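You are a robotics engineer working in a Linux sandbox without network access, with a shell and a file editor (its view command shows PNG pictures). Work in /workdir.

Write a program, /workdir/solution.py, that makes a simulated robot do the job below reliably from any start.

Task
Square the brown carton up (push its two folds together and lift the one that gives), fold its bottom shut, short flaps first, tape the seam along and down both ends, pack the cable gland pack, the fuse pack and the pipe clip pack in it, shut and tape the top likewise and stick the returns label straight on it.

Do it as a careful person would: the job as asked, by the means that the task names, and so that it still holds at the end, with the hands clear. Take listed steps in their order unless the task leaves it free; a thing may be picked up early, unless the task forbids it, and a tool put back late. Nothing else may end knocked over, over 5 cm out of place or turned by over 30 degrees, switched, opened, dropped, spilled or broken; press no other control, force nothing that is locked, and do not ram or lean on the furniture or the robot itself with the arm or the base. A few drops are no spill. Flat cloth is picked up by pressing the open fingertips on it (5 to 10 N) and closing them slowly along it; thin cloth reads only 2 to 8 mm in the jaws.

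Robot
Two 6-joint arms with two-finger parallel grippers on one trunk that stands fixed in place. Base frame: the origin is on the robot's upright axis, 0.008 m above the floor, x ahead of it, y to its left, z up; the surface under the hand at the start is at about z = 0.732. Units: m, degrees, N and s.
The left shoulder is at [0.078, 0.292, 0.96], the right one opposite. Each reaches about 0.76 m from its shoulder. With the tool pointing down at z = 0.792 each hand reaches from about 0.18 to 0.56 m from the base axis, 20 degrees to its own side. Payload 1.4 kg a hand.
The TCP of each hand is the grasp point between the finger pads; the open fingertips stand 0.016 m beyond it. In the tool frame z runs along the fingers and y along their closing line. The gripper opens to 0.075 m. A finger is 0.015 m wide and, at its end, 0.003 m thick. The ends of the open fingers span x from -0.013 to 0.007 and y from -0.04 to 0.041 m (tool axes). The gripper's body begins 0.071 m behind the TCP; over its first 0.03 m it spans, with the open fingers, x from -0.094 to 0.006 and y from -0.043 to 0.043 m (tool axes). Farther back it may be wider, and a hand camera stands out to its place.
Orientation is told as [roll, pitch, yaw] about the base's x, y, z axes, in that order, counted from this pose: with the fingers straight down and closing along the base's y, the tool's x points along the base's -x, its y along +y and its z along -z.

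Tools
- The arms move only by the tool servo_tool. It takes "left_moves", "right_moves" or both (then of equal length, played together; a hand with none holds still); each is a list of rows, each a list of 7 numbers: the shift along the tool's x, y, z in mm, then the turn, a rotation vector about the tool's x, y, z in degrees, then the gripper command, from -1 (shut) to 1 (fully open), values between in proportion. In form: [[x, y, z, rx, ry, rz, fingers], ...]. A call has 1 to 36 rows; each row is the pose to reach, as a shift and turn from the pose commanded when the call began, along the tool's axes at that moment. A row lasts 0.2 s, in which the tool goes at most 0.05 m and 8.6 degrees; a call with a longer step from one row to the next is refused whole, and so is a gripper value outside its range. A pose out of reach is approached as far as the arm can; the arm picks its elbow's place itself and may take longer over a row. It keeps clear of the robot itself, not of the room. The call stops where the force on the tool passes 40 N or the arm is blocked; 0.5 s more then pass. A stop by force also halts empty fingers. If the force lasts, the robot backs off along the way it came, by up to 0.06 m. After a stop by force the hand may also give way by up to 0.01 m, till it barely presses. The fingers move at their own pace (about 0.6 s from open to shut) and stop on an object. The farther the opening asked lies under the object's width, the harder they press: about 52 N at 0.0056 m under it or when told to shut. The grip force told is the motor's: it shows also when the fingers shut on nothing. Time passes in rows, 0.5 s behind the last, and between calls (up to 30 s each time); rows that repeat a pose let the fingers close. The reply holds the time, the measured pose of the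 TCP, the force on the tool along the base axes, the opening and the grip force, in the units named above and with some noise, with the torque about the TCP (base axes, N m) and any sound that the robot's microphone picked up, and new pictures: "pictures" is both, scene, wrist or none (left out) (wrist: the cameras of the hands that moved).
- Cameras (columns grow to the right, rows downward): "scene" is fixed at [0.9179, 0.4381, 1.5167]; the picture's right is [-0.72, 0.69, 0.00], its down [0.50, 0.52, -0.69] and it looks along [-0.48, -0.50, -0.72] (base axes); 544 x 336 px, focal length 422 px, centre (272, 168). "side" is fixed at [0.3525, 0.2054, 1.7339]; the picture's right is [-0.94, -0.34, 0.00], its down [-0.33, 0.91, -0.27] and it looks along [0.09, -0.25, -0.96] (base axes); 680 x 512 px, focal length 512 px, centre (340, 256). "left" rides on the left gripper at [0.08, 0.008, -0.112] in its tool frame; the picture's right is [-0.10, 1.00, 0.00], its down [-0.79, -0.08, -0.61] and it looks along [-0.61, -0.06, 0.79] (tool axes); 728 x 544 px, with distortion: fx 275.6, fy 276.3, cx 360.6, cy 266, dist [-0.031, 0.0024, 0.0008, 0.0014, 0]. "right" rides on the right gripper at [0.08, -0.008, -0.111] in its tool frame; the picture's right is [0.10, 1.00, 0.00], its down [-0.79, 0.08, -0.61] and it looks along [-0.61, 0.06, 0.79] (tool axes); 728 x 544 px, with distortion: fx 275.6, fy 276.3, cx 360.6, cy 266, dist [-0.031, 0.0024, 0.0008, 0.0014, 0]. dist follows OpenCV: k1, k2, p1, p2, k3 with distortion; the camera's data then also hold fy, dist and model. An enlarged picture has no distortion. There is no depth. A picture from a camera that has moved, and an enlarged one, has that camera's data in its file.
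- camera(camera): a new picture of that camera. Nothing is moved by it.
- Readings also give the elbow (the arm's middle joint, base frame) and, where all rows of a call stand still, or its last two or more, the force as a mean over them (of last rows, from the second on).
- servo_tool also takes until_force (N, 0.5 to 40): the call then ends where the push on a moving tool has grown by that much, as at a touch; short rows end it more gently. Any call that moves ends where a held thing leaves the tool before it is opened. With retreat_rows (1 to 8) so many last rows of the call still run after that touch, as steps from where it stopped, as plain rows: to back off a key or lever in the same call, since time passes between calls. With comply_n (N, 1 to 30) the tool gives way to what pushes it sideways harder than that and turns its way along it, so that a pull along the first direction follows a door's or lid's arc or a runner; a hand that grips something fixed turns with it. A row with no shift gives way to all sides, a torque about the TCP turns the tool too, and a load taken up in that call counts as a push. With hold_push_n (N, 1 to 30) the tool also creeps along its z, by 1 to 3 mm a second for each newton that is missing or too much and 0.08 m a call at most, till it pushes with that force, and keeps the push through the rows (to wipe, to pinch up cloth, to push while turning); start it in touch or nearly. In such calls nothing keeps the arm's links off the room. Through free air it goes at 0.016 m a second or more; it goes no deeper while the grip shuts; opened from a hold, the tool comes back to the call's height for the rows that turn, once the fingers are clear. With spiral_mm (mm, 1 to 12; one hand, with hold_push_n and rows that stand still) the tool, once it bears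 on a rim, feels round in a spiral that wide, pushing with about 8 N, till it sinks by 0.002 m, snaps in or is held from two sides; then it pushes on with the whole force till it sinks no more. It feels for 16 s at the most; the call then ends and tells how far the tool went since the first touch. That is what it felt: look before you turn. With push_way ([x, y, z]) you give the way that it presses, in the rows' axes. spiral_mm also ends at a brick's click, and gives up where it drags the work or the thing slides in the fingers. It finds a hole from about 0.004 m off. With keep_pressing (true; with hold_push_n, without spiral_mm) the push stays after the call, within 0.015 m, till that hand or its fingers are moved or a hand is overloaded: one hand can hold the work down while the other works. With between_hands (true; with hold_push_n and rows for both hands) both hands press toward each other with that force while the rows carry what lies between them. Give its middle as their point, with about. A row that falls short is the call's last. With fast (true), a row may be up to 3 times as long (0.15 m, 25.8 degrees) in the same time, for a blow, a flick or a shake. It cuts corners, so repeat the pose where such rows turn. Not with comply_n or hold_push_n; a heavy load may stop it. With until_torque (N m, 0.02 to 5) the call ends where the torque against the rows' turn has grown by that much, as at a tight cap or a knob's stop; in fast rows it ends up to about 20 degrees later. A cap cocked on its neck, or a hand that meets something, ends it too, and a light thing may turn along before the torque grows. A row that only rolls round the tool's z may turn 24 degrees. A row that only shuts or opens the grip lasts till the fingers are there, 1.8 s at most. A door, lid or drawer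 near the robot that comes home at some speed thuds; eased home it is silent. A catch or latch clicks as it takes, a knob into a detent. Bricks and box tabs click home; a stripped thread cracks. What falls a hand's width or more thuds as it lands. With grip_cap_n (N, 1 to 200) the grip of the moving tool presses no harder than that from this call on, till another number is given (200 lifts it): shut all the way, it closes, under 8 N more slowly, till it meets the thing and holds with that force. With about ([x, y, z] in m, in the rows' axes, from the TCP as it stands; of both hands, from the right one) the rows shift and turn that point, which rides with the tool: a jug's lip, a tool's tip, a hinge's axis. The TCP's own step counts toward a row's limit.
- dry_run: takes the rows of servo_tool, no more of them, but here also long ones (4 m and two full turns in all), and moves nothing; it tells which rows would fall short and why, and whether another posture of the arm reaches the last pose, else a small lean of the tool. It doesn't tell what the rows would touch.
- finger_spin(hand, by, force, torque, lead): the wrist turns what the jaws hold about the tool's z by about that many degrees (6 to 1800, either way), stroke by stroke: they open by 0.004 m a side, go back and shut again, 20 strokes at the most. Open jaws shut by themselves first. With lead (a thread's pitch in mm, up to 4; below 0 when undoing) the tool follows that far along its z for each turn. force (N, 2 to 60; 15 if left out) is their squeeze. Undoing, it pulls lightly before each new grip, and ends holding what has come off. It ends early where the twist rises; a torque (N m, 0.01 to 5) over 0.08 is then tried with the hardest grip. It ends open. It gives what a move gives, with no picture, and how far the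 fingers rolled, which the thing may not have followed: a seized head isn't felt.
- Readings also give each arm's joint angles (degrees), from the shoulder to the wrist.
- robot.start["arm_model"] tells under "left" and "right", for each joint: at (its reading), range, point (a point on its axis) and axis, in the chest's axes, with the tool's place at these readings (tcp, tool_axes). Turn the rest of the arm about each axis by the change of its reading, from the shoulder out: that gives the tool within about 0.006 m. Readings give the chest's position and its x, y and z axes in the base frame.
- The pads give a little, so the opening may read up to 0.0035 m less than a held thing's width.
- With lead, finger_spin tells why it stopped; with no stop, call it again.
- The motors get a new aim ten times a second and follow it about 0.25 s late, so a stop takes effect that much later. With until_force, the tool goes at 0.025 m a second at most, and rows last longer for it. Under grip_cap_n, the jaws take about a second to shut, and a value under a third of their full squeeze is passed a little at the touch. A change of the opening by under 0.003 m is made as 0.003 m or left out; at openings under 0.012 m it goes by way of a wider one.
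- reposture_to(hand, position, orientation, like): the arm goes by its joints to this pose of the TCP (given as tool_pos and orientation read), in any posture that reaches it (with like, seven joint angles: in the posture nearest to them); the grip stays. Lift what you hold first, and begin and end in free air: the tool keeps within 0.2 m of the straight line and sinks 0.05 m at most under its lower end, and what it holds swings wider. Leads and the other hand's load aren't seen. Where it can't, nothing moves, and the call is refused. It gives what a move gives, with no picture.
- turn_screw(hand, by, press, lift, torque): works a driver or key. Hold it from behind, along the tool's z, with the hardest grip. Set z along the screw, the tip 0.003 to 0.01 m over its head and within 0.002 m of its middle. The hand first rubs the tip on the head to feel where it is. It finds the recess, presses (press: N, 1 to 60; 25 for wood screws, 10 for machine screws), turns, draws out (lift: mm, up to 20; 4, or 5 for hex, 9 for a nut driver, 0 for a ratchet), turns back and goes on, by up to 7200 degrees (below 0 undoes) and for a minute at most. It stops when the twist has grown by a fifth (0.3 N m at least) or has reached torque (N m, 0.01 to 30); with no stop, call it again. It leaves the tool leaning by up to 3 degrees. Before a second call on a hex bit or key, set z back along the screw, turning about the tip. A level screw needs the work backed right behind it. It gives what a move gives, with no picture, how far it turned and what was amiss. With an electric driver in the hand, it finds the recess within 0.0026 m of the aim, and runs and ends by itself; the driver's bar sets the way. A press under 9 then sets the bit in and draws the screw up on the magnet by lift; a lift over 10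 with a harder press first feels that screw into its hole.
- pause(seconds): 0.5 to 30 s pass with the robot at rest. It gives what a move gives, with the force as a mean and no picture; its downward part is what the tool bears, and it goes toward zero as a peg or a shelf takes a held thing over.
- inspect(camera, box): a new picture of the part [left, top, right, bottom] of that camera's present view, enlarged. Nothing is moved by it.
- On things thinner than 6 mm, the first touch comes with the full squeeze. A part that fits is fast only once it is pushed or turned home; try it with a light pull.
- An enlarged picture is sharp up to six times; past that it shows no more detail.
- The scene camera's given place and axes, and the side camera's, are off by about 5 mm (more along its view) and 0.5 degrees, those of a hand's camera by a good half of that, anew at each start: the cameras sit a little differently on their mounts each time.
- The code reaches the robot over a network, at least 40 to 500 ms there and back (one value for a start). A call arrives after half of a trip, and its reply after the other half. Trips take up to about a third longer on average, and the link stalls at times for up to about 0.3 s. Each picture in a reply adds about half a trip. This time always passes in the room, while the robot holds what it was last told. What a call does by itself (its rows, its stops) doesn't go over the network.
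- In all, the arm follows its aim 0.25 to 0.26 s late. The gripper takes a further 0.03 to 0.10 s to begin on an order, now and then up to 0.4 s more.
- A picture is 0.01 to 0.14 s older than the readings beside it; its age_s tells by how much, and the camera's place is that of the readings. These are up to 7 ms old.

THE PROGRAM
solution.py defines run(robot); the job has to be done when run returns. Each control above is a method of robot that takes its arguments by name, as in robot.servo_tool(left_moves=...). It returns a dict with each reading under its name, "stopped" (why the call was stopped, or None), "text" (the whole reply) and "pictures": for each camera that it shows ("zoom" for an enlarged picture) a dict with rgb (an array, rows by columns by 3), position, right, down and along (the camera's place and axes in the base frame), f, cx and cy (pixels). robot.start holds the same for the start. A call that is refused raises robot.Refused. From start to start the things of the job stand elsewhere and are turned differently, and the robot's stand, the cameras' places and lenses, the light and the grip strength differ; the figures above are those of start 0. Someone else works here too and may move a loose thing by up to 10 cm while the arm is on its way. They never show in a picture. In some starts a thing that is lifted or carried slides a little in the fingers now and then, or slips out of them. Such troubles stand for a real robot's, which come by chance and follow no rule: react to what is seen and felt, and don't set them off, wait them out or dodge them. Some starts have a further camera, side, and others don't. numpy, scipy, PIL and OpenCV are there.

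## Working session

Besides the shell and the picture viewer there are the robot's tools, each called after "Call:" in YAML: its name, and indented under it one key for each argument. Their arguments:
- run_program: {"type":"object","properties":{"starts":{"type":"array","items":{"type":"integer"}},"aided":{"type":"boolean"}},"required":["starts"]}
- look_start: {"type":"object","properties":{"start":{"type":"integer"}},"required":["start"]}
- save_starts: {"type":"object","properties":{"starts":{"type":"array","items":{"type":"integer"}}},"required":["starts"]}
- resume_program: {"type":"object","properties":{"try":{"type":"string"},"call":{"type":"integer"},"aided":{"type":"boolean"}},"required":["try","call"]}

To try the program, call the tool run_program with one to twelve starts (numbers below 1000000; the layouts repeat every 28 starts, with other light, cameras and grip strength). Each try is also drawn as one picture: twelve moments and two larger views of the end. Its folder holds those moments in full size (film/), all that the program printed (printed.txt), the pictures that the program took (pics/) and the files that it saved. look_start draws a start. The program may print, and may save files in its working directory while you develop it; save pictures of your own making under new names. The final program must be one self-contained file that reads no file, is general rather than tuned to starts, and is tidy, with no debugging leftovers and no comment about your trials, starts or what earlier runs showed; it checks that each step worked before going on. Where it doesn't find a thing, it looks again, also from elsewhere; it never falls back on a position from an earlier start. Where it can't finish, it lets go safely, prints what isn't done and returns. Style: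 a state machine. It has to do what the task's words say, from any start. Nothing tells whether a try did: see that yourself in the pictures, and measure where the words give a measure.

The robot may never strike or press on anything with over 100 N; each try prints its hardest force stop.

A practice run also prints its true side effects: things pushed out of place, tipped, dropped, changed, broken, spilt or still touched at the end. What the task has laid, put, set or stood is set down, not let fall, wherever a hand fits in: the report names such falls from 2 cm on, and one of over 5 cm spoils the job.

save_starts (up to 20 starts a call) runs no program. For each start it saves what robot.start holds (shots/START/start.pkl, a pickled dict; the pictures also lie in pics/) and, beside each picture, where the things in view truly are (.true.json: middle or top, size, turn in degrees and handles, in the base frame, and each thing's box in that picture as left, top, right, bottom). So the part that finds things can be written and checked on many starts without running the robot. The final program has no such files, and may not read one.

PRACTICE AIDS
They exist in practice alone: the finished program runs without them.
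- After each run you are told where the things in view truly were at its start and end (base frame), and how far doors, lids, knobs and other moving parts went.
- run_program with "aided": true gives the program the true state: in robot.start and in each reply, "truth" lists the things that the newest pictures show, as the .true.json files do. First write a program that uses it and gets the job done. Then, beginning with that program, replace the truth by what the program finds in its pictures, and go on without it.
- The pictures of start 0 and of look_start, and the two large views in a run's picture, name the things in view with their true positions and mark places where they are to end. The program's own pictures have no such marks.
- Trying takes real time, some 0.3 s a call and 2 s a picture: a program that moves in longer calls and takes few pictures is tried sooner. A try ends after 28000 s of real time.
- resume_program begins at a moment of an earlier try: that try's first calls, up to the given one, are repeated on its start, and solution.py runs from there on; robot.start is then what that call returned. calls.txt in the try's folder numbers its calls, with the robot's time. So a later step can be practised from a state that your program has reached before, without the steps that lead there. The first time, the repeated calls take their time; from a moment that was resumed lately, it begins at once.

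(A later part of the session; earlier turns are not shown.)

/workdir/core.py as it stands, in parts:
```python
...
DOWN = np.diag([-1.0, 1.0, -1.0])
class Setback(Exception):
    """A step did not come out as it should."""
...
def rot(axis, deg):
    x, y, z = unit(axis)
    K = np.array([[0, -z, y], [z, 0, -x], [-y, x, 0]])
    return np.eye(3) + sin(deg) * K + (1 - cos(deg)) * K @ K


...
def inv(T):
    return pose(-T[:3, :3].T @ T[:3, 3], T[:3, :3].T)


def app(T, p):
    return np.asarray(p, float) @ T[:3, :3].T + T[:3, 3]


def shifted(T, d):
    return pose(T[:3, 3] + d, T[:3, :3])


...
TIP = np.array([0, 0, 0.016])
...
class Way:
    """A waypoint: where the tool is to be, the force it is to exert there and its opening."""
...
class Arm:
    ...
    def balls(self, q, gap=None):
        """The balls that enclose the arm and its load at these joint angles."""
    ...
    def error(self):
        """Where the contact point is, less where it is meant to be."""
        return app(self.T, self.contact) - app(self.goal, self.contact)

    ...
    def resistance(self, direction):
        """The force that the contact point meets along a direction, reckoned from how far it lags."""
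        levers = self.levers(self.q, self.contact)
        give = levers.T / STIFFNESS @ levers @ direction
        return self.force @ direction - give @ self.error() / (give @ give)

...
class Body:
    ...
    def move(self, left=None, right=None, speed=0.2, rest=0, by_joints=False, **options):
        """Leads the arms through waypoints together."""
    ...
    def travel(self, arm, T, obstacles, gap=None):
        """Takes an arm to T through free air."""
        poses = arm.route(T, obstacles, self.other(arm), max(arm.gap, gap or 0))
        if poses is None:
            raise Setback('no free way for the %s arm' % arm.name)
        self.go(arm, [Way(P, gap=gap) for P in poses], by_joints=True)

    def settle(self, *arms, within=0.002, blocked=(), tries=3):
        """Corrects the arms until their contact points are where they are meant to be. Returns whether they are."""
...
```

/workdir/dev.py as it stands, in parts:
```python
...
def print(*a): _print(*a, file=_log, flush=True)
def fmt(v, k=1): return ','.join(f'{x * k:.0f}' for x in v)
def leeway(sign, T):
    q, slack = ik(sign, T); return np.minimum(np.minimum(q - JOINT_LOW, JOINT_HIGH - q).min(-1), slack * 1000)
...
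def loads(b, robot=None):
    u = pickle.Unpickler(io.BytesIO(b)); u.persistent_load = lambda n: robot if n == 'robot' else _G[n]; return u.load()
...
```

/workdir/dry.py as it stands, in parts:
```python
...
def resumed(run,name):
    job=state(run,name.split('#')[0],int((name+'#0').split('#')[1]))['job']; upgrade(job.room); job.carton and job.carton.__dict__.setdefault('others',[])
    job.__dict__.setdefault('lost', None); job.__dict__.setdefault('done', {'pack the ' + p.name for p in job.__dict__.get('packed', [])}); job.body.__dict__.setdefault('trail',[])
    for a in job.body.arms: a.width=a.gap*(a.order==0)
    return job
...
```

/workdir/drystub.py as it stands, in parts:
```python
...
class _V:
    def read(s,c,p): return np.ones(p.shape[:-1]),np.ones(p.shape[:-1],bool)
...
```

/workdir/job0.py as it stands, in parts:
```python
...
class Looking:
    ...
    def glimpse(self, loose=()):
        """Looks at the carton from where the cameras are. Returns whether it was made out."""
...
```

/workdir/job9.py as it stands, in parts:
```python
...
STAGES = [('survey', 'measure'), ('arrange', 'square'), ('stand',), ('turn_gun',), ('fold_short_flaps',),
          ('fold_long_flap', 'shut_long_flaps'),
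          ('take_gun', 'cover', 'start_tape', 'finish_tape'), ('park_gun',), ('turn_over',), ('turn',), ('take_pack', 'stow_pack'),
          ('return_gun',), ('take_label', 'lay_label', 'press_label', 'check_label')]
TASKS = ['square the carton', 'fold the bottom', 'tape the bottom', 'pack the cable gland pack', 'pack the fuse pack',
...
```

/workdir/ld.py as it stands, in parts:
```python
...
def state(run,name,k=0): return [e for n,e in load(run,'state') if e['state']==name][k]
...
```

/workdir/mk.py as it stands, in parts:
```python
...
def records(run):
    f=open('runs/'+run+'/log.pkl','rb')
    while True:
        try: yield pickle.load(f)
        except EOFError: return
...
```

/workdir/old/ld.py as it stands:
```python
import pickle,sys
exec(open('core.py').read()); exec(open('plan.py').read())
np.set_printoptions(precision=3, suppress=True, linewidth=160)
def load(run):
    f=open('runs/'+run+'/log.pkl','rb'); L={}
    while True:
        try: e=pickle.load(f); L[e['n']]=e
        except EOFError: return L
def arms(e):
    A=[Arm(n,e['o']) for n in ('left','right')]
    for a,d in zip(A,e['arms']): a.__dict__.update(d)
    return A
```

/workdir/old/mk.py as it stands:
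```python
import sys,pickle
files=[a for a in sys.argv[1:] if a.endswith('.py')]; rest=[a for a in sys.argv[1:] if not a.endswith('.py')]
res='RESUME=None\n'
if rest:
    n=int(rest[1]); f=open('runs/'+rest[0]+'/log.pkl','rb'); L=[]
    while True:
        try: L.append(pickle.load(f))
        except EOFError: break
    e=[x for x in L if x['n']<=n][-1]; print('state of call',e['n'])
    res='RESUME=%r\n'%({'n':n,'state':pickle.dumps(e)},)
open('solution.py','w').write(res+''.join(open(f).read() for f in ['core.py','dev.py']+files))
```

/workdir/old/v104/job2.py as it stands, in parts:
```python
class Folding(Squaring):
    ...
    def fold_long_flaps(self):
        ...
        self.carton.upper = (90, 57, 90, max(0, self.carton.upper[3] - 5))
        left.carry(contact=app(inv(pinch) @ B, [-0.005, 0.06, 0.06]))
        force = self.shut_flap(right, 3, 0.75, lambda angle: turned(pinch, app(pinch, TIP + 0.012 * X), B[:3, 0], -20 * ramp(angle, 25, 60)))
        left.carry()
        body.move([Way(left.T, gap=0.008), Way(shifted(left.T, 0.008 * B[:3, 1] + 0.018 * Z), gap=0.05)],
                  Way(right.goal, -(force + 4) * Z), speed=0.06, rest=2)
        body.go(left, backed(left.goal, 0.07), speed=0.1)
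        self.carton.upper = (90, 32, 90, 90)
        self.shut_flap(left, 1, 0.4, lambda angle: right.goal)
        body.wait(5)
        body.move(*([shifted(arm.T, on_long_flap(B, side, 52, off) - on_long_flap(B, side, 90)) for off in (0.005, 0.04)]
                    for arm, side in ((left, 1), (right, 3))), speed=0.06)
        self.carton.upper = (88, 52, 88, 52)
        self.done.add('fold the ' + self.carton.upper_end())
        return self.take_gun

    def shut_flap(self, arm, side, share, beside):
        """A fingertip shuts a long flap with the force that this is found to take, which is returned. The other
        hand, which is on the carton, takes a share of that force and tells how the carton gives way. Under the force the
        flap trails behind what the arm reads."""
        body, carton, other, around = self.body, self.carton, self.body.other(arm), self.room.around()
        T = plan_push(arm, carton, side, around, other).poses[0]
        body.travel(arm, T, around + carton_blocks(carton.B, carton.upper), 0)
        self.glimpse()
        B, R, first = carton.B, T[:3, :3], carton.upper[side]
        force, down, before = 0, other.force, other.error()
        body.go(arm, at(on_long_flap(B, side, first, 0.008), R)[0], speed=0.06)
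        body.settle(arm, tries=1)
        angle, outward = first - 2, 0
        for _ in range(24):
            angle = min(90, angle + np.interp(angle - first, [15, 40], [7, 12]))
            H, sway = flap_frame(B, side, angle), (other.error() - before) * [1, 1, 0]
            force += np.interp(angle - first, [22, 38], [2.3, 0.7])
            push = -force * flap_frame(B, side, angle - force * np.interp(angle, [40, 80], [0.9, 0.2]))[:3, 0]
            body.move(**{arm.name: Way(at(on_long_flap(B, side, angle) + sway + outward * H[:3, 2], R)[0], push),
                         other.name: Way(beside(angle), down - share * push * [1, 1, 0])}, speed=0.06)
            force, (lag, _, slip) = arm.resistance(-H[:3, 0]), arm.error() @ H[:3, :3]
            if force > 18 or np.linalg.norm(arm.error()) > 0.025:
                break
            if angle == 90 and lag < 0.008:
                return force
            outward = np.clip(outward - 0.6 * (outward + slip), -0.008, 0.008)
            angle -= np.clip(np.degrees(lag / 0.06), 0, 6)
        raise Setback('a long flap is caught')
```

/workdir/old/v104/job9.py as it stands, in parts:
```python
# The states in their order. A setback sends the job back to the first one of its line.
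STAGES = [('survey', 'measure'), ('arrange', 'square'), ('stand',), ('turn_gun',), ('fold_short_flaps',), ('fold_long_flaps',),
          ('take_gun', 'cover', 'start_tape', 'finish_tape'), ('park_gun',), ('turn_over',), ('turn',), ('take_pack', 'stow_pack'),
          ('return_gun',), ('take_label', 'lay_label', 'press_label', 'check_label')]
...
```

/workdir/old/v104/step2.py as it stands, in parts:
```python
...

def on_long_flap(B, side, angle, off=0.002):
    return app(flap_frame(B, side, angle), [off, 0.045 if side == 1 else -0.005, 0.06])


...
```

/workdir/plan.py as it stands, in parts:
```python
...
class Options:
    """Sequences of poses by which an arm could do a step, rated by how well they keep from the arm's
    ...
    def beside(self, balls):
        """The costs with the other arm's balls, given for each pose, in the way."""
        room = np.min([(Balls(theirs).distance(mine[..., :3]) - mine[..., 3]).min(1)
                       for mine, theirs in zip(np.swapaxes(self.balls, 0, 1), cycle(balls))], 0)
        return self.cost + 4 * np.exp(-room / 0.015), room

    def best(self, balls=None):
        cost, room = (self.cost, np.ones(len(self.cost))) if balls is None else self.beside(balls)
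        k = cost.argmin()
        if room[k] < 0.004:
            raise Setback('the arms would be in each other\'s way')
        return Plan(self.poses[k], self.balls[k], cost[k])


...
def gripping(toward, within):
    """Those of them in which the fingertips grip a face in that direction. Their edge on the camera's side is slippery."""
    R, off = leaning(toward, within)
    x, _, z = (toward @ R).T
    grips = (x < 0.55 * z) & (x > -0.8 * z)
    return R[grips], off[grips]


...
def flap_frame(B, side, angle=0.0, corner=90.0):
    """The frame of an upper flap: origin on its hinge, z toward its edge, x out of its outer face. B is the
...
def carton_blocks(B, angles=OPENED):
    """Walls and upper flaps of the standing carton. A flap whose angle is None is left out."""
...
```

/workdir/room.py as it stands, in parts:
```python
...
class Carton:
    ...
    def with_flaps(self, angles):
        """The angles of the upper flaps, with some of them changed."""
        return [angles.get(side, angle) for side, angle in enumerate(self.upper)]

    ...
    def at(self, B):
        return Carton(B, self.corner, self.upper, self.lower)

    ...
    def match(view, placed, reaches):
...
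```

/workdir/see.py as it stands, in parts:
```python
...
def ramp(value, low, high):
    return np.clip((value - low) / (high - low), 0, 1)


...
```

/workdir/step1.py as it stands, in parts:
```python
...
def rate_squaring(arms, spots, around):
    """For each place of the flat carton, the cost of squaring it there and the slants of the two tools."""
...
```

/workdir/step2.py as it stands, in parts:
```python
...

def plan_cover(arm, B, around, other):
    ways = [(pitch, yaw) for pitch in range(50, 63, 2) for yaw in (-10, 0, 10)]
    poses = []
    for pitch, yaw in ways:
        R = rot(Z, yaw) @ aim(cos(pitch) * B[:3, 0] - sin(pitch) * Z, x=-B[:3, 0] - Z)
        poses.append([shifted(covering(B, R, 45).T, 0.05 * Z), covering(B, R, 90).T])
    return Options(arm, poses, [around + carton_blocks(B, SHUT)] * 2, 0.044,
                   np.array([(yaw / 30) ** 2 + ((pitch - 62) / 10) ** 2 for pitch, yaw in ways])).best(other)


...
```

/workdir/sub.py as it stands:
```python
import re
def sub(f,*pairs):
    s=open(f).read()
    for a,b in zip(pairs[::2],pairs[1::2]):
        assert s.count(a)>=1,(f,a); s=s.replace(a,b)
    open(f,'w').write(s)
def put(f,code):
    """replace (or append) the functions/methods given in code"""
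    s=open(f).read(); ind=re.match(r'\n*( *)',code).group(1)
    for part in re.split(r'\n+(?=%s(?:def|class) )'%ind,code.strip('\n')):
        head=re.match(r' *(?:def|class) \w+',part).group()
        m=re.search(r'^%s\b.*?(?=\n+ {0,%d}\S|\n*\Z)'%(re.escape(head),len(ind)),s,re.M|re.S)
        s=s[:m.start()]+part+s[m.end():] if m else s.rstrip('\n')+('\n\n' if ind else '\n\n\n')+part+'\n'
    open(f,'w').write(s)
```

```bash
cd /workdir && cp step2.py old/step2_sym.py && cp job2.py old/job2_sym.py && cp old/v104/step2.py old/v104/job2.py .
cat > e.py <<'EOF'
from sub import *
sub('job9.py',"\n          ('fold_long_flap', 'shut_long_flaps'),\n"," ('fold_long_flaps',),\n")
s=open('step2.py').read()
s=s[:s.index("def on_long_flap")]+'''def on_long_flap(B, side, angle, off=0.002, out=0.056):
    return app(flap_frame(B, side, angle), [off, 0.045 if side == 1 else -0.005, out])


def pushing(B, side, R, angle, off=0.002):
    """A fingertip is on a long flap. The near one is stiff at first, and a tip would slide down it. So there the tool
    begins upright, with the sloping back of its fingers on the flap's edge."""
    edge, upright = ((side == 3) * (1 - ramp(angle, 27, end)) for end in (42, 66))
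    return at(on_long_flap(B, side, angle, off, 0.056 + 0.019 * edge), rot(B[:3, 0], -40 * upright) @ R,
              TIP - edge * np.array([0.016, 0, 0.02]))[..., 0, :, :]


def plan_push(arm, carton, side, around, other):
    """The attitude in which a fingertip shuts a long flap."""
    B, angles = carton.B, np.linspace(carton.upper[side], 90, 4)[[0, 0, 1, 2, 3]]
    if side == 3:
        ways = np.array([(pitch, yaw) for pitch in range(34, 55, 4) for yaw in range(-20, 21, 10)])
        R = np.array([B[:3, :3] @ rot(X, 90 - pitch) @ rot(Z, 90 + yaw) @ DOWN for pitch, yaw in ways])
        cost = ((54 - ways[:, 0]) / 12) ** 2 + (ways[:, 1] / 20) ** 2
    else:
        R, off = gripping(-flap_frame(B, side, 55)[:3, 0], 55)
        cost = 2 * off
    poses = np.stack([pushing(B, side, R, angle, 0.002 if k else 0.025) for k, angle in enumerate(angles)], 1)
    scenes = [around + carton_blocks(B, carton.with_flaps({side: None}))] * 5
    return Options(arm, poses, scenes, 0, cost).best(other.balls(other.q)[None]).poses[-1, :3, :3]


'''+s[s.index("def plan_cover"):]
open('step2.py','w').write(s)
put('job2.py','''
    def shut_flap(self, arm, side, share, beside):
        """A fingertip shuts a long flap with the force that this is found to take, which is returned. The other
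        hand, which is on the carton, takes a share of that force and tells how the carton gives way. Under the force the
        flap trails behind what the arm reads."""
        body, carton, other, around = self.body, self.carton, self.body.other(arm), self.room.around()
        R, first = plan_push(arm, carton, side, around, other), carton.upper[side]
        body.travel(arm, pushing(carton.B, side, R, first, 0.025), around + carton_blocks(carton.B, carton.upper), 0)
        self.glimpse()
        B = carton.B
        body.move(**{arm.name: pushing(B, side, R, first, 0.008), other.name: Way(beside(first), other.force)}, speed=0.06)
        body.settle(arm, tries=1)
        angle, outward, force, down, before = first - 2, 0, 0, other.force, other.error()
        for _ in range(24):
            angle = min(90, angle + np.interp(angle - first, [15, 40], [7, 12]))
            H, sway = flap_frame(B, side, max(32, angle)), (other.error() - before) * [1, 1, 0]
            force += np.interp(angle - first, [22, 38], [2, 0.7])
            push = -force * flap_frame(B, side, max(32, angle - force * np.interp(angle, [40, 80], [0.9, 0.2])))[:3, 0]
            body.move(**{arm.name: Way(shifted(pushing(B, side, R, angle), sway + outward * H[:3, 2]), push),
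                         other.name: Way(beside(angle), down - share * push * [1, 1, 0])}, speed=0.06)
            force, (lag, _, slip) = arm.resistance(-H[:3, 0]), arm.error() @ H[:3, :3]
            if force > 18 or np.linalg.norm(arm.error()) > 0.03:
                break
            if angle == 90 and lag < 0.008:
                return force
            outward = np.clip(outward - 0.6 * (outward + slip), -0.012, 0.012)
            angle -= np.clip(np.degrees(lag / 0.06), 0, 6)
        raise Setback('a long flap is caught')
''')
sub('job2.py','lambda angle: right.goal)','lambda angle: at(on_long_flap(self.carton.B, 3, 90, out=0.052), right.goal[:3, :3])[0])')
EOF
python3 e.py; cat > t.py <<'EOF'
exec(open('dry.py').read().split("if __name__")[0])
for run in ('104_start72','104_start70','104_start65'):
  job=resumed(run,'fold_long_flaps'); B=job.carton.B; arm=job.right
  for pitch in range(34,55,4):
    R=B[:3, :3] @ rot(X, 90 - pitch) @ rot(Z, 90) @ DOWN
    print(run,pitch,[round(float(arm.leeway(pushing(B,3,R,a,o)))) for a,o in ((0,.025),(0,.002),(27,.002),(45,.002),(66,.002),(90,.002))], (B[:3,:3].T@pushing(B,3,R,0)[:3,:3])[:,[0,2]].T.round(2).tolist())
EOF
python3 t.py;  ./da 0,5,9,12,16,20,22,26
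```

```text
104_start72 34 [24, 24, 24, 49, 42, 40] [[-0.0, -0.96, -0.28], [-0.0, 0.28, -0.96]]
104_start72 38 [19, 19, 19, 44, 47, 44] [[0.0, -0.98, -0.21], [-0.0, 0.21, -0.98]]
104_start72 42 [15, 14, 13, 38, 51, 49] [[-0.0, -0.99, -0.14], [-0.0, 0.14, -0.99]]
104_start72 46 [11, 9, 8, 33, 56, 53] [[-0.0, -1.0, -0.07], [-0.0, 0.07, -1.0]]
104_start72 50 [6, 4, 2, 27, 61, 58] [[0.0, -1.0, -0.0], [-0.0, 0.0, -1.0]]
104_start72 54 [2, -1, -4, 21, 55, 60] [[0.0, -1.0, 0.07], [-0.0, -0.07, -1.0]]
104_start70 34 [29, 28, 28, 54, 43, 40] [[-0.0, -0.96, -0.28], [-0.0, 0.28, -0.96]]
104_start70 38 [24, 23, 23, 48, 47, 45] [[-0.0, -0.98, -0.21], [-0.0, 0.21, -0.98]]
104_start70 42 [19, 18, 17, 43, 52, 50] [[0.0, -0.99, -0.14], [0.0, 0.14, -0.99]]
104_start70 46 [15, 13, 11, 37, 57, 54] [[-0.0, -1.0, -0.07], [-0.0, 0.07, -1.0]]
104_start70 50 [10, 8, 5, 31, 62, 59] [[-0.0, -1.0, -0.0], [-0.0, -0.0, -1.0]]
104_start70 54 [5, 3, -1, 25, 60, 64] [[-0.0, -1.0, 0.07], [-0.0, -0.07, -1.0]]
104_start65 34 [25, 24, 24, 50, 46, 43] [[0.0, -0.96, -0.28], [-0.0, 0.28, -0.96]]
104_start65 38 [20, 19, 18, 44, 50, 48] [[0.0, -0.98, -0.21], [-0.0, 0.21, -0.98]]
104_start65 42 [15, 14, 12, 39, 55, 53] [[0.0, -0.99, -0.14], [-0.0, 0.14, -0.99]]
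104_start65 46 [10, 8, 6, 33, 60, 58] [[0.0, -1.0, -0.07], [-0.0, 0.07, -1.0]]
104_start65 50 [5, 3, -1, 27, 62, 63] [[0.0, -1.0, 0.0], [-0.0, -0.0, -1.0]]
104_start65 54 [0, -3, -8, 21, 56, 61] [[0.0, -1.0, 0.07], [-0.0, -0.07, -1.0]]
0 ;5 ;9 ;12 ;16 ;20 ;22 ;26 ;
```

```bash
cd /workdir && python3 mk.py until=take_gun 104_start72 fold_long_flaps
```

```text
resume 104_start72 217
```

Call:
resume_program:
  try: "104_start72"
  call: 217
  aided: true

```text
start 72: the program ran to its end; ended at 358 s after 52 calls; force stops 0; side effects: none; picture: runs/108_start72/film.png
truly, at the start (base frame, m): brown carton middle [0.505, -0.146, 0.751], turned -111.0 degrees; cable gland pack middle [0.361, 0.223, 0.769], turned -94.0 degrees; brown carton inside top [0.463, -0.13, 0.828], turned -111.0 degrees; fuse pack middle [0.491, 0.052, 0.759], turned -177.0 degrees; pipe clip pack middle [0.499, 0.215, 0.768], turned 175.0 degrees; returns label middle [0.615, 0.075, 0.824], turned -99.0 degrees; brown carton back bottom flap middle [0.368, -0.254, 0.76], turned to 0.0 degrees (shut 90.0, open 0.0); brown carton front bottom flap middle [0.422, -0.114, 0.751], turned to 0.0 degrees (shut 90.0, open 0.0); brown carton left bottom flap middle [0.438, -0.083, 0.757], turned to 0.0 degrees (shut 90.0, open 0.0); brown carton back wall middle [0.451, -0.286, 0.76], turned to 178.0 degrees (shut 90.0, open 0.0); brown carton left wall middle [0.517, -0.113, 0.757], turned to 2.0 degrees (shut 90.0, open 0.0); brown carton back top flap middle [0.534, -0.318, 0.76], turned to 0.0 degrees (shut 90.0, open 0.0); brown carton front top flap middle [0.588, -0.178, 0.751], turned to 0.0 degrees (shut 90.0, open 0.0); brown carton left top flap middle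 [0.597, -0.144, 0.757], turned to 0.0 degrees (shut 90.0, open 0.0)
truly, at the end (base frame, m): brown carton middle [0.369, -0.143, 0.876], turned -42.0 degrees; cable gland pack middle [0.361, 0.223, 0.769], turned -94.0 degrees; brown carton inside top [0.421, -0.086, 0.92], turned -42.0 degrees; fuse pack middle [0.599, 0.377, 0.759], turned 166.0 degrees; pipe clip pack middle [0.499, 0.215, 0.768], turned 175.0 degrees; returns label middle [0.615, 0.075, 0.824], turned -99.0 degrees; brown carton front bottom flap middle [0.39, -0.12, 0.949], turned to 53.0 degrees (shut 90.0, open 0.0); brown carton back bottom flap middle [0.457, -0.055, 0.95], turned to 51.7 degrees (shut 90.0, open 0.0); brown carton left bottom flap middle [0.367, -0.04, 0.923], turned to 88.7 degrees (shut 90.0, open 0.0); brown carton back wall middle [0.477, -0.033, 0.876], turned to 92.5 degrees (shut 90.0, open 0.0); brown carton right bottom flap middle [0.479, -0.136, 0.923], turned to 88.7 degrees (shut 90.0, open 0.0); brown carton left wall middle [0.34, -0.013, 0.876], turned to 87.5 degrees (shut 90.0, open 0.0); brown carton right wall middle [0.506, -0.163, 0.876], turned to 87.5 degrees (shut 90.0, open 0.0); brown carton front top flap middle [0.37, -0.143, 0.787], turned to 1.0 degrees (shut 90.0, open 0.0); brown carton back top flap middle [0.476, -0.033, 0.787], turned to 0.4 degrees (shut 90.0, open 0.0); brown carton left top flap middle [0.34, -0.013, 0.791], turned to 0.0 degrees (shut 90.0, open 0.0)
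truly, parts that move: brown carton back bottom flap turns from 90 (shut) to 0 (open) degrees: 0 at the start, -1.4 to 90.3 on the way, 51.7 at the end; brown carton front bottom flap turns from 90 (shut) to 0 (open) degrees: 0 at the start, -1.5 to 90.3 on the way, 53 at the end; brown carton left bottom flap turns from 90 (shut) to 0 (open) degrees: 0 at the start, 0 to 97.3 on the way, 88.7 at the end; brown carton back wall turns from 90 (shut) to 0 (open) degrees: 178 at the start, 92.5 to 178 on the way, 92.5 at the end; brown carton left wall turns from 90 (shut) to 0 (open) degrees: 2 at the start, 2 to 87.5 on the way, 87.5 at the end; brown carton back top flap turns from 90 (shut) to 0 (open) degrees: 0 at the start, 0 to 6.6 on the way, 0.4 at the end; brown carton front top flap turns from 90 (shut) to 0 (open) degrees: 0 at the start, -4 to 2.1 on the way, 1 at the end; brown carton left top flap turns from 90 (shut) to 0 (open) degrees: 0 at the start, 0 to 0 on the way, 0 at the end
```

```bash
cd /workdir && ./lg 108_72 233 290 eF | tr '|' '\n' | cut -c1-150
```

```text
233 fold_long_flaps l0,3,-0 F-3,2,-2 r-2,-1,-6 F0,0,-2 w87 bb47 ft2 lb89 rb100 @422,-92,878 y-43 t90 
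 234 grip l-1,2,-2 F-2,1,-2 bb56 lb90 rb101 @422,-91,879 
 235 fold_long_flaps l-1,0,-2 F-1,1,-4 r-3,0,-1 F0,0,1 ft2 rb89 @422,-91,878 
 ~ 239 carton 0.7876712328767124 3 share 0.79 417,-91,875 y-41.5 c87 90,57,90,0 @422,-90,878 
 240 shut_flap l-1,1,-2 F-2,2,-4 r-1,-1,-1 F1,0,1 
 241 settle r0,-1,-1 F1,0,2 
 242 shut_flap l-1,0,-2 F-2,0,-5 r-1,-2,-0 F1,2,1 fb7 @423,-90,878 y-42 
 243 l-2,-1,-2 F-3,-1,-5 r2,1,-2 F2,3,-1 fb15 
 244 l-2,-1,-2 F-4,-2,-5 r2,2,-3 F3,3,-1 fb22 
 245 l-2,-1,-2 F-4,-2,-5 r4,5,-5 F4,4,-1 fb32 
 246 l-1,-1,-4 F0,-5,-6 r2,5,0 F4,4,-4 bb54 bt2 fb35 @426,-88,877 y-41 
 247 l0,0,-5 F0,-5,-5 r0,2,-1 F4,4,-4 bb49 fb40 lb89 @426,-86,876 
 248 l0,0,-5 F4,-7,-7 r-1,1,-1 F3,3,-5 bb43 fb51 
 249 l1,2,-5 F1,-4,-6 r-2,-1,2 F3,3,-7 bb40 bt3 fb62 rb88 @427,-86,876 
 250 l1,2,-6 F1,-3,-5 r-3,-1,-4 F3,3,-10 fb82 lb90 rb89 
 251 l3,5,-6 F-1,0,-4 r-4,-3,1 F4,3,-13 bt4 fb90 ft-2 rb90 @428,-84,876 
 252 l5,7,-6 F-3,0,-4 r-5,-4,1 F5,4,-14 bt6 ft-3 @430,-82,876 
 253 fold_long_flaps l0,3,-1 F3,-2,-1 r-5,-5,0 F4,3,-17 bb31 lb91 
 254 l2,0,-1 F-9,5,4 ft-4 lb90 
 ~ 258 carton 0.753061224489796 3 share 0.75 424,-83,875 y-41.3 c88 90,32,90,90 bt7 
 259 shut_flap l0,2,-6 F1,-1,2 r-3,-3,0 F2,2,-14 bb33 
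 260 settle l1,0,-2 F1,0,4 bb32 
 261 shut_flap l1,0,-1 F0,-2,1 r-3,-3,0 F3,2,-14 bb40 bt6 
 262 l-1,0,-2 F-2,-2,-0 r-3,-2,1 F3,3,-14 bb48 
 263 l-2,-1,-4 F-1,-2,-1 r-3,-2,1 F3,3,-14 bb56 
 264 l-2,-1,-6 F-2,-2,-2 r-3,-2,1 F3,3,-14 bb65 
 265 l0,0,-4 F-1,-1,-3 r-3,-3,0 F2,2,-13 bb72 
 266 l1,3,-3 F0,-2,-4 r-3,-3,0 F2,2,-13 bb81 
 267 l3,5,-2 F0,-2,-4 r-3,-3,-0 F2,1,-13 bb90 
 269 fold_long_flaps l-3,-2,-2 F1,2,4 r-2,1,-0 F-1,-1,2 w88 bb52 fb53 lb89 rb89 @423,-88,876 y-42 
 = 269 take_gun 60s wall 88 bbf=52 fbf=53 lbf=89 rbf=89 @423,-88,876 y-42 t90 
 Not done: tape the bottom, pack the cable gland pack, pack the fuse pack, pack the pipe clip pack, fold the top, tape the top, put the tape gun back,
 = end 269 60s wall 88 bbf=52 fbf=53 lbf=89 rbf=89 @423,-88,876 y-42 t90
```

```bash
cd /workdir && cat > e.py <<'EOF'
from sub import *
sub('job2.py','angle, outward, force, down, before = first - 2, 0, 0,','angle, force, down, before = first - 2, 0,','sway + outward * H[:3, 2])','sway)',
'force, (lag, _, slip) = arm.resistance(-H[:3, 0]), arm.error() @ H[:3, :3]','force, lag = arm.resistance(-H[:3, 0]), arm.error() @ H[:3, 0]',
'            outward = np.clip(outward - 0.6 * (outward + slip), -0.012, 0.012)\n','')
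EOF
python3 e.py; for s in 68 71 65; do echo "--- $s"; ./lg 104_$s square stand peF | tr '|' '\n' | grep -v '~' | head -11 | cut -c1-150; done
```

```text
--- 68
= 64 square 146s wall 2  @466,-110,744 y-101 t0 
 71 squeeze lp507,86,746 -1,1,-0 F0,0,-1 rp427,-313,748 -1,-1,-1 F0,0,-0 w2 @466,-110,744 y-101 t0 
 72 lp505,87,743 -2,2,-3 F0,0,-4 rp425,-314,746 -3,-2,-4 F0,1,-4 
 73 lp500,72,744 -5,-4,-3 F-1,-8,-6 rp424,-294,748 -6,10,-2 F2,7,-5 @466,-106,744 y-102 
 74 lp499,71,744 -6,-6,-2 F-2,-12,-7 rp424,-293,748 -6,11,-1 F3,11,-6 
 75 lp469,7,748 -37,-69,2 F0,0,2 rp425,-243,790 -5,61,21 F0,0,2 @447,-180,744 y-98 
 76 lp453,-26,761 -52,-102,14 F0,0,1 rp421,-215,817 -9,88,37 F0,1,1 @447,-182,744 
 77 lp454,-25,761 -51,-102,15 F0,1,1 rp415,-217,821 -17,79,31 F-1,-1,1 
 78 lp465,-6,753 -41,-83,7 F0,1,-0 rp416,-222,829 -17,64,19 F0,-1,0 
 79 lp469,6,752 -37,-70,7 F1,1,-2 rp421,-225,841 -14,48,13 F0,0,0 @448,-171,744 y-99 
 80 lp479,25,751 -26,-51,6 F1,1,-3 rp428,-223,857 -11,29,6 F0,1,-1 @453,-152,744 y-101 
--- 71
= 219 square 324s wall 2  @339,-100,756 y-102 t0 
 226 squeeze lp387,93,753 0,0,-0 F0,-1,-1 rp298,-301,754 -1,2,-2 F0,0,0 w2 @339,-100,756 y-102 t0 
 227 lp387,94,751 0,1,-2 F0,-1,-5 rp298,-302,753 -1,1,-3 F0,-1,-2 
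 228 lp385,79,754 0,-5,0 F-2,-8,-7 rp300,-284,757 -1,10,2 F1,8,-7 @339,-97,756 
 229 lp383,72,754 -1,-13,1 F-3,-10,-6 rp300,-277,759 -1,17,4 F1,9,-5 @337,-104,756 y-103 
 230 lp383,71,754 -2,-13,1 F-3,-12,-6 rp299,-275,784 -2,19,9 F2,10,1 @336,-104,768 t4 
 231 lp383,69,754 -2,-15,1 F-4,-18,-6 rp298,-272,797 -3,22,12 F4,16,1 @336,-102,774 t6 
 232 lp383,70,754 -2,-15,1 F-4,-17,-5 rp297,-272,802 -6,14,7 F4,14,3 @336,-102,777 
 233 lp383,70,754 -2,-14,1 F-3,-13,-5 rp298,-271,815 -7,6,0 F4,12,2 @336,-102,784 t8 
 234 lp384,72,753 -1,-12,1 F-2,-10,-2 rp301,-269,828 -7,-5,-6 F4,12,1 @338,-100,790 t10 
 235 lp384,72,754 -1,-13,1 F-3,-10,-6 rp301,-275,796 -2,11,1 F2,8,2 @338,-103,774 y-102 t6 
--- 65
= 67 square 155s wall 2  @452,-40,752 y-78 t0 
 74 squeeze lp413,156,748 0,0,0 F0,0,-1 rp497,-239,749 -1,1,-1 F0,0,0 w2 @452,-40,752 y-78 t0 
 75 lp411,156,744 -1,0,-3 F0,0,-3 rp497,-240,748 -1,0,-3 F0,0,-2 
 76 lp415,143,746 1,-4,-2 F2,-8,-5 rp490,-224,749 -6,7,-1 F-1,7,-4 @451,-38,752 
 77 lp416,142,746 1,-5,-2 F3,-11,-5 rp489,-223,750 -7,9,-1 F-2,11,-5 
 78 lp416,141,746 1,-6,-2 F3,-13,-5 rp488,-219,776 -8,13,6 F-2,12,0 w12 @450,-37,764 
 79 lp416,140,746 2,-7,-2 F4,-20,-6 rp486,-210,799 -10,22,19 F-3,18,-3 w21 @450,-33,776 
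 80 lp416,140,746 2,-7,-1 F4,-19,-5 rp486,-206,809 -9,18,18 F-3,17,-3 w26 @450,-31,782 
 81 lp416,141,746 2,-6,-1 F3,-15,-5 rp486,-204,815 -6,10,4 F-3,13,-1 w28 @450,-30,784 
 82 lp416,142,746 1,-5,-1 F2,-11,-1 rp483,-190,837 -6,11,8 F-2,11,-4 w39 @448,-23,796 
 83 lp415,143,745 1,-4,-1 F2,-7,-2 rp480,-166,861 -5,15,9 F-1,6,-3 w55 @444,-8,811 
```

```bash
cd /workdir && cat > t.py <<'EOF'
import glob,re
for f in sorted(glob.glob('runs/*/log.txt')):
    if int(f[5:8])<86: continue
    L=[l for l in open(f) if ' squeeze ' in l]; P=[]
    for l in L:
        m=re.match(r'\s*(\d+) squeeze l (\S+) e (\S+) F (\S+) g \S+ \| r (\S+) e (\S+) F (\S+) g (\S+) # wall (\S+)',l)
        P.append((int(m[1]),)+tuple(eval(m[k]) for k in range(2,10)))
    for i,p in enumerate(P):
        if (i==0 or p[0]>P[i-1][0]+4) and len(P)>i+5:
            a,b=P[i+1],P[i+3]
            print(f[5:-8].replace('start',''),'x%d'%a[1][0],'rise l%d r%d'%(b[1][2]-a[1][2],b[4][2]-a[4][2]),'ez',a[2][2],a[5][2],'Fz',b[3][2],b[6][2],'g',b[7],'wall',P[i+4][8],P[i+5][8],end=' | ')
EOF
python3 t.py
```

```text
093_34 x510 rise l4 r1 ez -6 -1 Fz -5 -6 g 14 wall 2 21 | 093_36 x386 rise l4 r2 ez -3 -3 Fz -6 -5 g 14 wall 2 23 | 093_47 x484 rise l4 r2 ez -6 -3 Fz -4 -6 g 14 wall 4 21 | 093_53 x409 rise l2 r2 ez -4 -4 Fz -5 -4 g 14 wall 2 19 | 094_56 x421 rise l4 r1 ez -4 -2 Fz -7 -4 g 14 wall 2 20 | 094_58 x498 rise l3 r1 ez -5 -2 Fz -6 -5 g 14 wall 2 22 | 094_59 x475 rise l3 r0 ez -5 -2 Fz -7 -5 g 14 wall 2 20 | 094_60 x460 rise l1 r2 ez -5 -2 Fz -5 -6 g 14 wall 4 22 | 094_62 x480 rise l2 r2 ez -9 -4 Fz -5 -6 g 14 wall 9 22 | 094_64 x377 rise l3 r2 ez -4 -3 Fz -5 -6 g 14 wall 2 19 | 104_65 x411 rise l2 r2 ez -3 -3 Fz -5 -5 g 14 wall 12 21 | 104_67 x489 rise l1 r2 ez -3 -3 Fz -6 -5 g 14 wall 2 20 | 104_68 x505 rise l1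 r2 ez -3 -4 Fz -7 -6 g 14 wall 2 2 | 104_69 x404 rise l2 r1 ez -6 0 Fz -4 -6 g 14 wall 2 4 | 104_70 x518 rise l1 r2 ez -4 -1 Fz -7 -6 g 14 wall 11 20 | 104_71 x387 rise l3 r6 ez -2 -3 Fz -6 -5 g 16 wall 2 2 | 104_71 x383 rise l4 r1 ez -3 -2 Fz -7 -8 g 14 wall 2 2 | 104_72 x443 rise l1 r2 ez -5 -1 Fz -6 -5 g 14 wall 6 18 | 
```

```bash
cd /workdir && ./lg 104_69 square stand peF | tr '|' '\n' | grep -v '~' | head -11 | cut -c1-150; ./lg 104_71 240 290 peF | tr '|' '\n' | grep -A9 squeeze | head -10| cut -c1-150; cat > t.py <<'EOF'
exec(open('ld.py').read())
for f in sorted(glob.glob('runs/*/log.txt')):
    if int(f[5:8])<86: continue
    ns=[int(l.split()[0]) for l in open(f) if ' squeeze ' in l]
    if len(ns)<6: continue
    run=f[5:-8]; job=state(run,'square')['job']; room=job.room
    sl=rate_squaring(job.body.arms, room.flat.T[None], room.around(*room.packs))[1][0]
    E={m:loads(b) for k,m,b in mk.records(run) if k=='move' and m in (ns[1],ns[3],ns[5])}
    out=[]
    for m in E:
        for a in E[m]['arms']:
            R=room.flat.T[:3,:3].T@a.T[:3,:3]; out.append('%.0f/%.0f'%(np.degrees(np.arcsin(R[2,1])),np.degrees(np.arcsin(R[2,0]))))
    a=E[ns[3]]['arms']
    print(run,sl,out,[fmt(app(inv(room.flat.T),app(x.T,TIP)),1000) for x in a])
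EOF
python3 t.py
```

```text
= 177 square 236s wall 2  @346,-265,753 y-106 t0 
 184 squeeze lp404,-75,746 -2,0,-5 F0,0,-0 rp297,-467,754 -1,-1,-0 F1,1,-3 w2 @346,-265,753 y-106 t0 
 185 lp404,-74,745 -2,1,-6 F0,0,-4 rp297,-468,754 -1,-2,-0 F1,1,-5 
 186 lp396,-90,747 -7,-6,-5 F-2,-6,-3 rp299,-452,755 -1,6,1 F3,8,-6 @346,-266,753 
 187 lp395,-92,747 -8,-8,-4 F-3,-10,-4 rp300,-450,755 1,7,1 F3,11,-6 t1 
 188 lp395,-92,747 -8,-8,-4 F-3,-12,-4 rp303,-448,780 3,9,6 F3,12,1 @346,-265,766 t3 
 189 lp394,-95,748 -9,-11,-3 F-5,-18,-4 rp304,-445,794 4,12,10 F5,19,-0 w4 @346,-264,772 t5 
 190 lp394,-95,748 -9,-10,-3 F-5,-17,-4 rp303,-438,802 1,12,8 F5,17,-1 w21 @346,-260,778 t1 
 191 lp395,-93,748 -8,-9,-3 F-4,-14,-3 rp304,-429,823 -1,12,9 F4,13,-3 w30 @347,-256,788 
 192 lp395,-92,747 -8,-7,-3 F-2,-10,0 rp307,-416,843 -1,12,10 F4,11,-4 w40 @349,-250,800 
 193 lp396,-90,748 -7,-6,-3 F-1,-7,-1 rp314,-391,866 0,16,10 F2,6,-3 w56 @353,-235,814 
 268 squeeze lp384,97,753 0,0,-0 F-1,-1,-2 rp299,-297,755 -2,2,-1 F0,-1,2 
 269 lp383,98,751 -1,1,-3 F-1,-1,-5 rp297,-298,754 -3,1,-2 F0,0,-2 
 270 lp379,81,755 -3,-8,1 F-2,-7,-6 rp295,-285,755 -7,5,-1 F2,9,-8 @336,-96,756 y-103 
 271 lp379,79,755 -3,-9,1 F-2,-11,-7 rp295,-284,755 -7,7,-1 F3,13,-8 
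 272 lp365,33,762 -17,-55,9 F0,0,2 rp299,-243,798 -3,47,23 F0,0,2 @326,-132,756 
 273 lp357,5,775 -25,-84,22 F0,-1,0 rp297,-219,825 -5,72,39 F0,-1,1 
 274 lp359,5,775 -23,-84,22 F0,0,0 rp293,-220,831 -11,62,34 F0,-2,2 
 275 lp363,18,769 -19,-71,16 F0,1,0 rp297,-225,842 -8,48,26 F0,-1,1 
 276 lp367,34,764 -15,-54,11 F0,0,-1 rp301,-224,854 -7,36,19 F-1,0,-0 
 277 lp370,56,755 -12,-32,3 F0,0,-0 rp307,-217,869 -6,22,12 F0,-1,0 
093_start34 [10 20] ['-19/-9', '24/-20', '-21/-9', '26/-19', '-22/-9', '30/-20'] ['-183,-1,2', '187,0,7']
093_start36 [10 20] ['-19/-10', '24/-20', '-21/-9', '27/-19', '-21/-9', '30/-20'] ['-184,3,4', '188,-1,5']
093_start47 [ 0 20] ['-20/0', '24/-20', '-21/1', '27/-19', '-21/1', '30/-20'] ['-183,0,1', '186,-1,6']
093_start53 [ 0 10] ['-19/-0', '25/-10', '-21/0', '28/-9', '-21/-0', '31/-8'] ['-184,3,0', '186,-2,5']
094_start56 [20 10] ['-18/-19', '25/-10', '-20/-18', '28/-9', '-20/-18', '31/-9'] ['-188,-4,4', '184,0,5']
094_start58 [10 10] ['-19/-9', '25/-10', '-22/-9', '28/-9', '-22/-8', '31/-10'] ['-181,-1,2', '189,1,5']
094_start59 [30 20] ['-17/-30', '22/-30', '-18/-28', '24/-29', '-18/-27', '27/-30'] ['-184,-9,3', '186,0,6']
094_start60 [10 10] ['-19/-10', '25/-10', '-21/-9', '28/-9', '-22/-9', '31/-9'] ['-183,-1,0', '187,-0,5']
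094_start62 [10  0] ['-19/-9', '26/-0', '-22/-8', '28/0', '-22/-8', '31/1'] ['-181,-4,-3', '189,2,4']
094_start64 [ 0 20] ['-20/-0', '24/-20', '-22/-0', '27/-19', '-22/-1', '29/-19'] ['-183,7,3', '189,-1,5']
104_start65 [ 0 10] ['-20/-0', '25/-10', '-21/0', '28/-9', '-22/0', '31/-8'] ['-184,5,1', '187,2,5']
104_start67 [20 10] ['-19/-19', '25/-10', '-20/-18', '27/-9', '-21/-18', '30/-10'] ['-182,-6,2', '190,1,5']
104_start68 [10 20] ['-20/-10', '24/-20', '-22/-9', '27/-18', '-37/-6', '44/-16'] ['-185,0,1', '186,-3,5']
104_start69 [ 0 10] ['-20/0', '25/-10', '-21/1', '27/-10', '-22/1', '29/-10'] ['-181,-1,-1', '189,5,7']
104_start70 [20  0] ['-19/-20', '26/-0', '-20/-18', '28/1', '-21/-18', '31/2'] ['-185,-3,2', '188,1,5']
104_start71 [0 0] ['-20/0', '26/-0', '-23/-0', '30/1', '-24/-0', '31/2'] ['-173,4,4', '185,1,9']
104_start72 [10 20] ['-19/-10', '24/-20', '-21/-9', '28/-18', '-21/-9', '30/-18'] ['-188,1,1', '182,-4,7']
```

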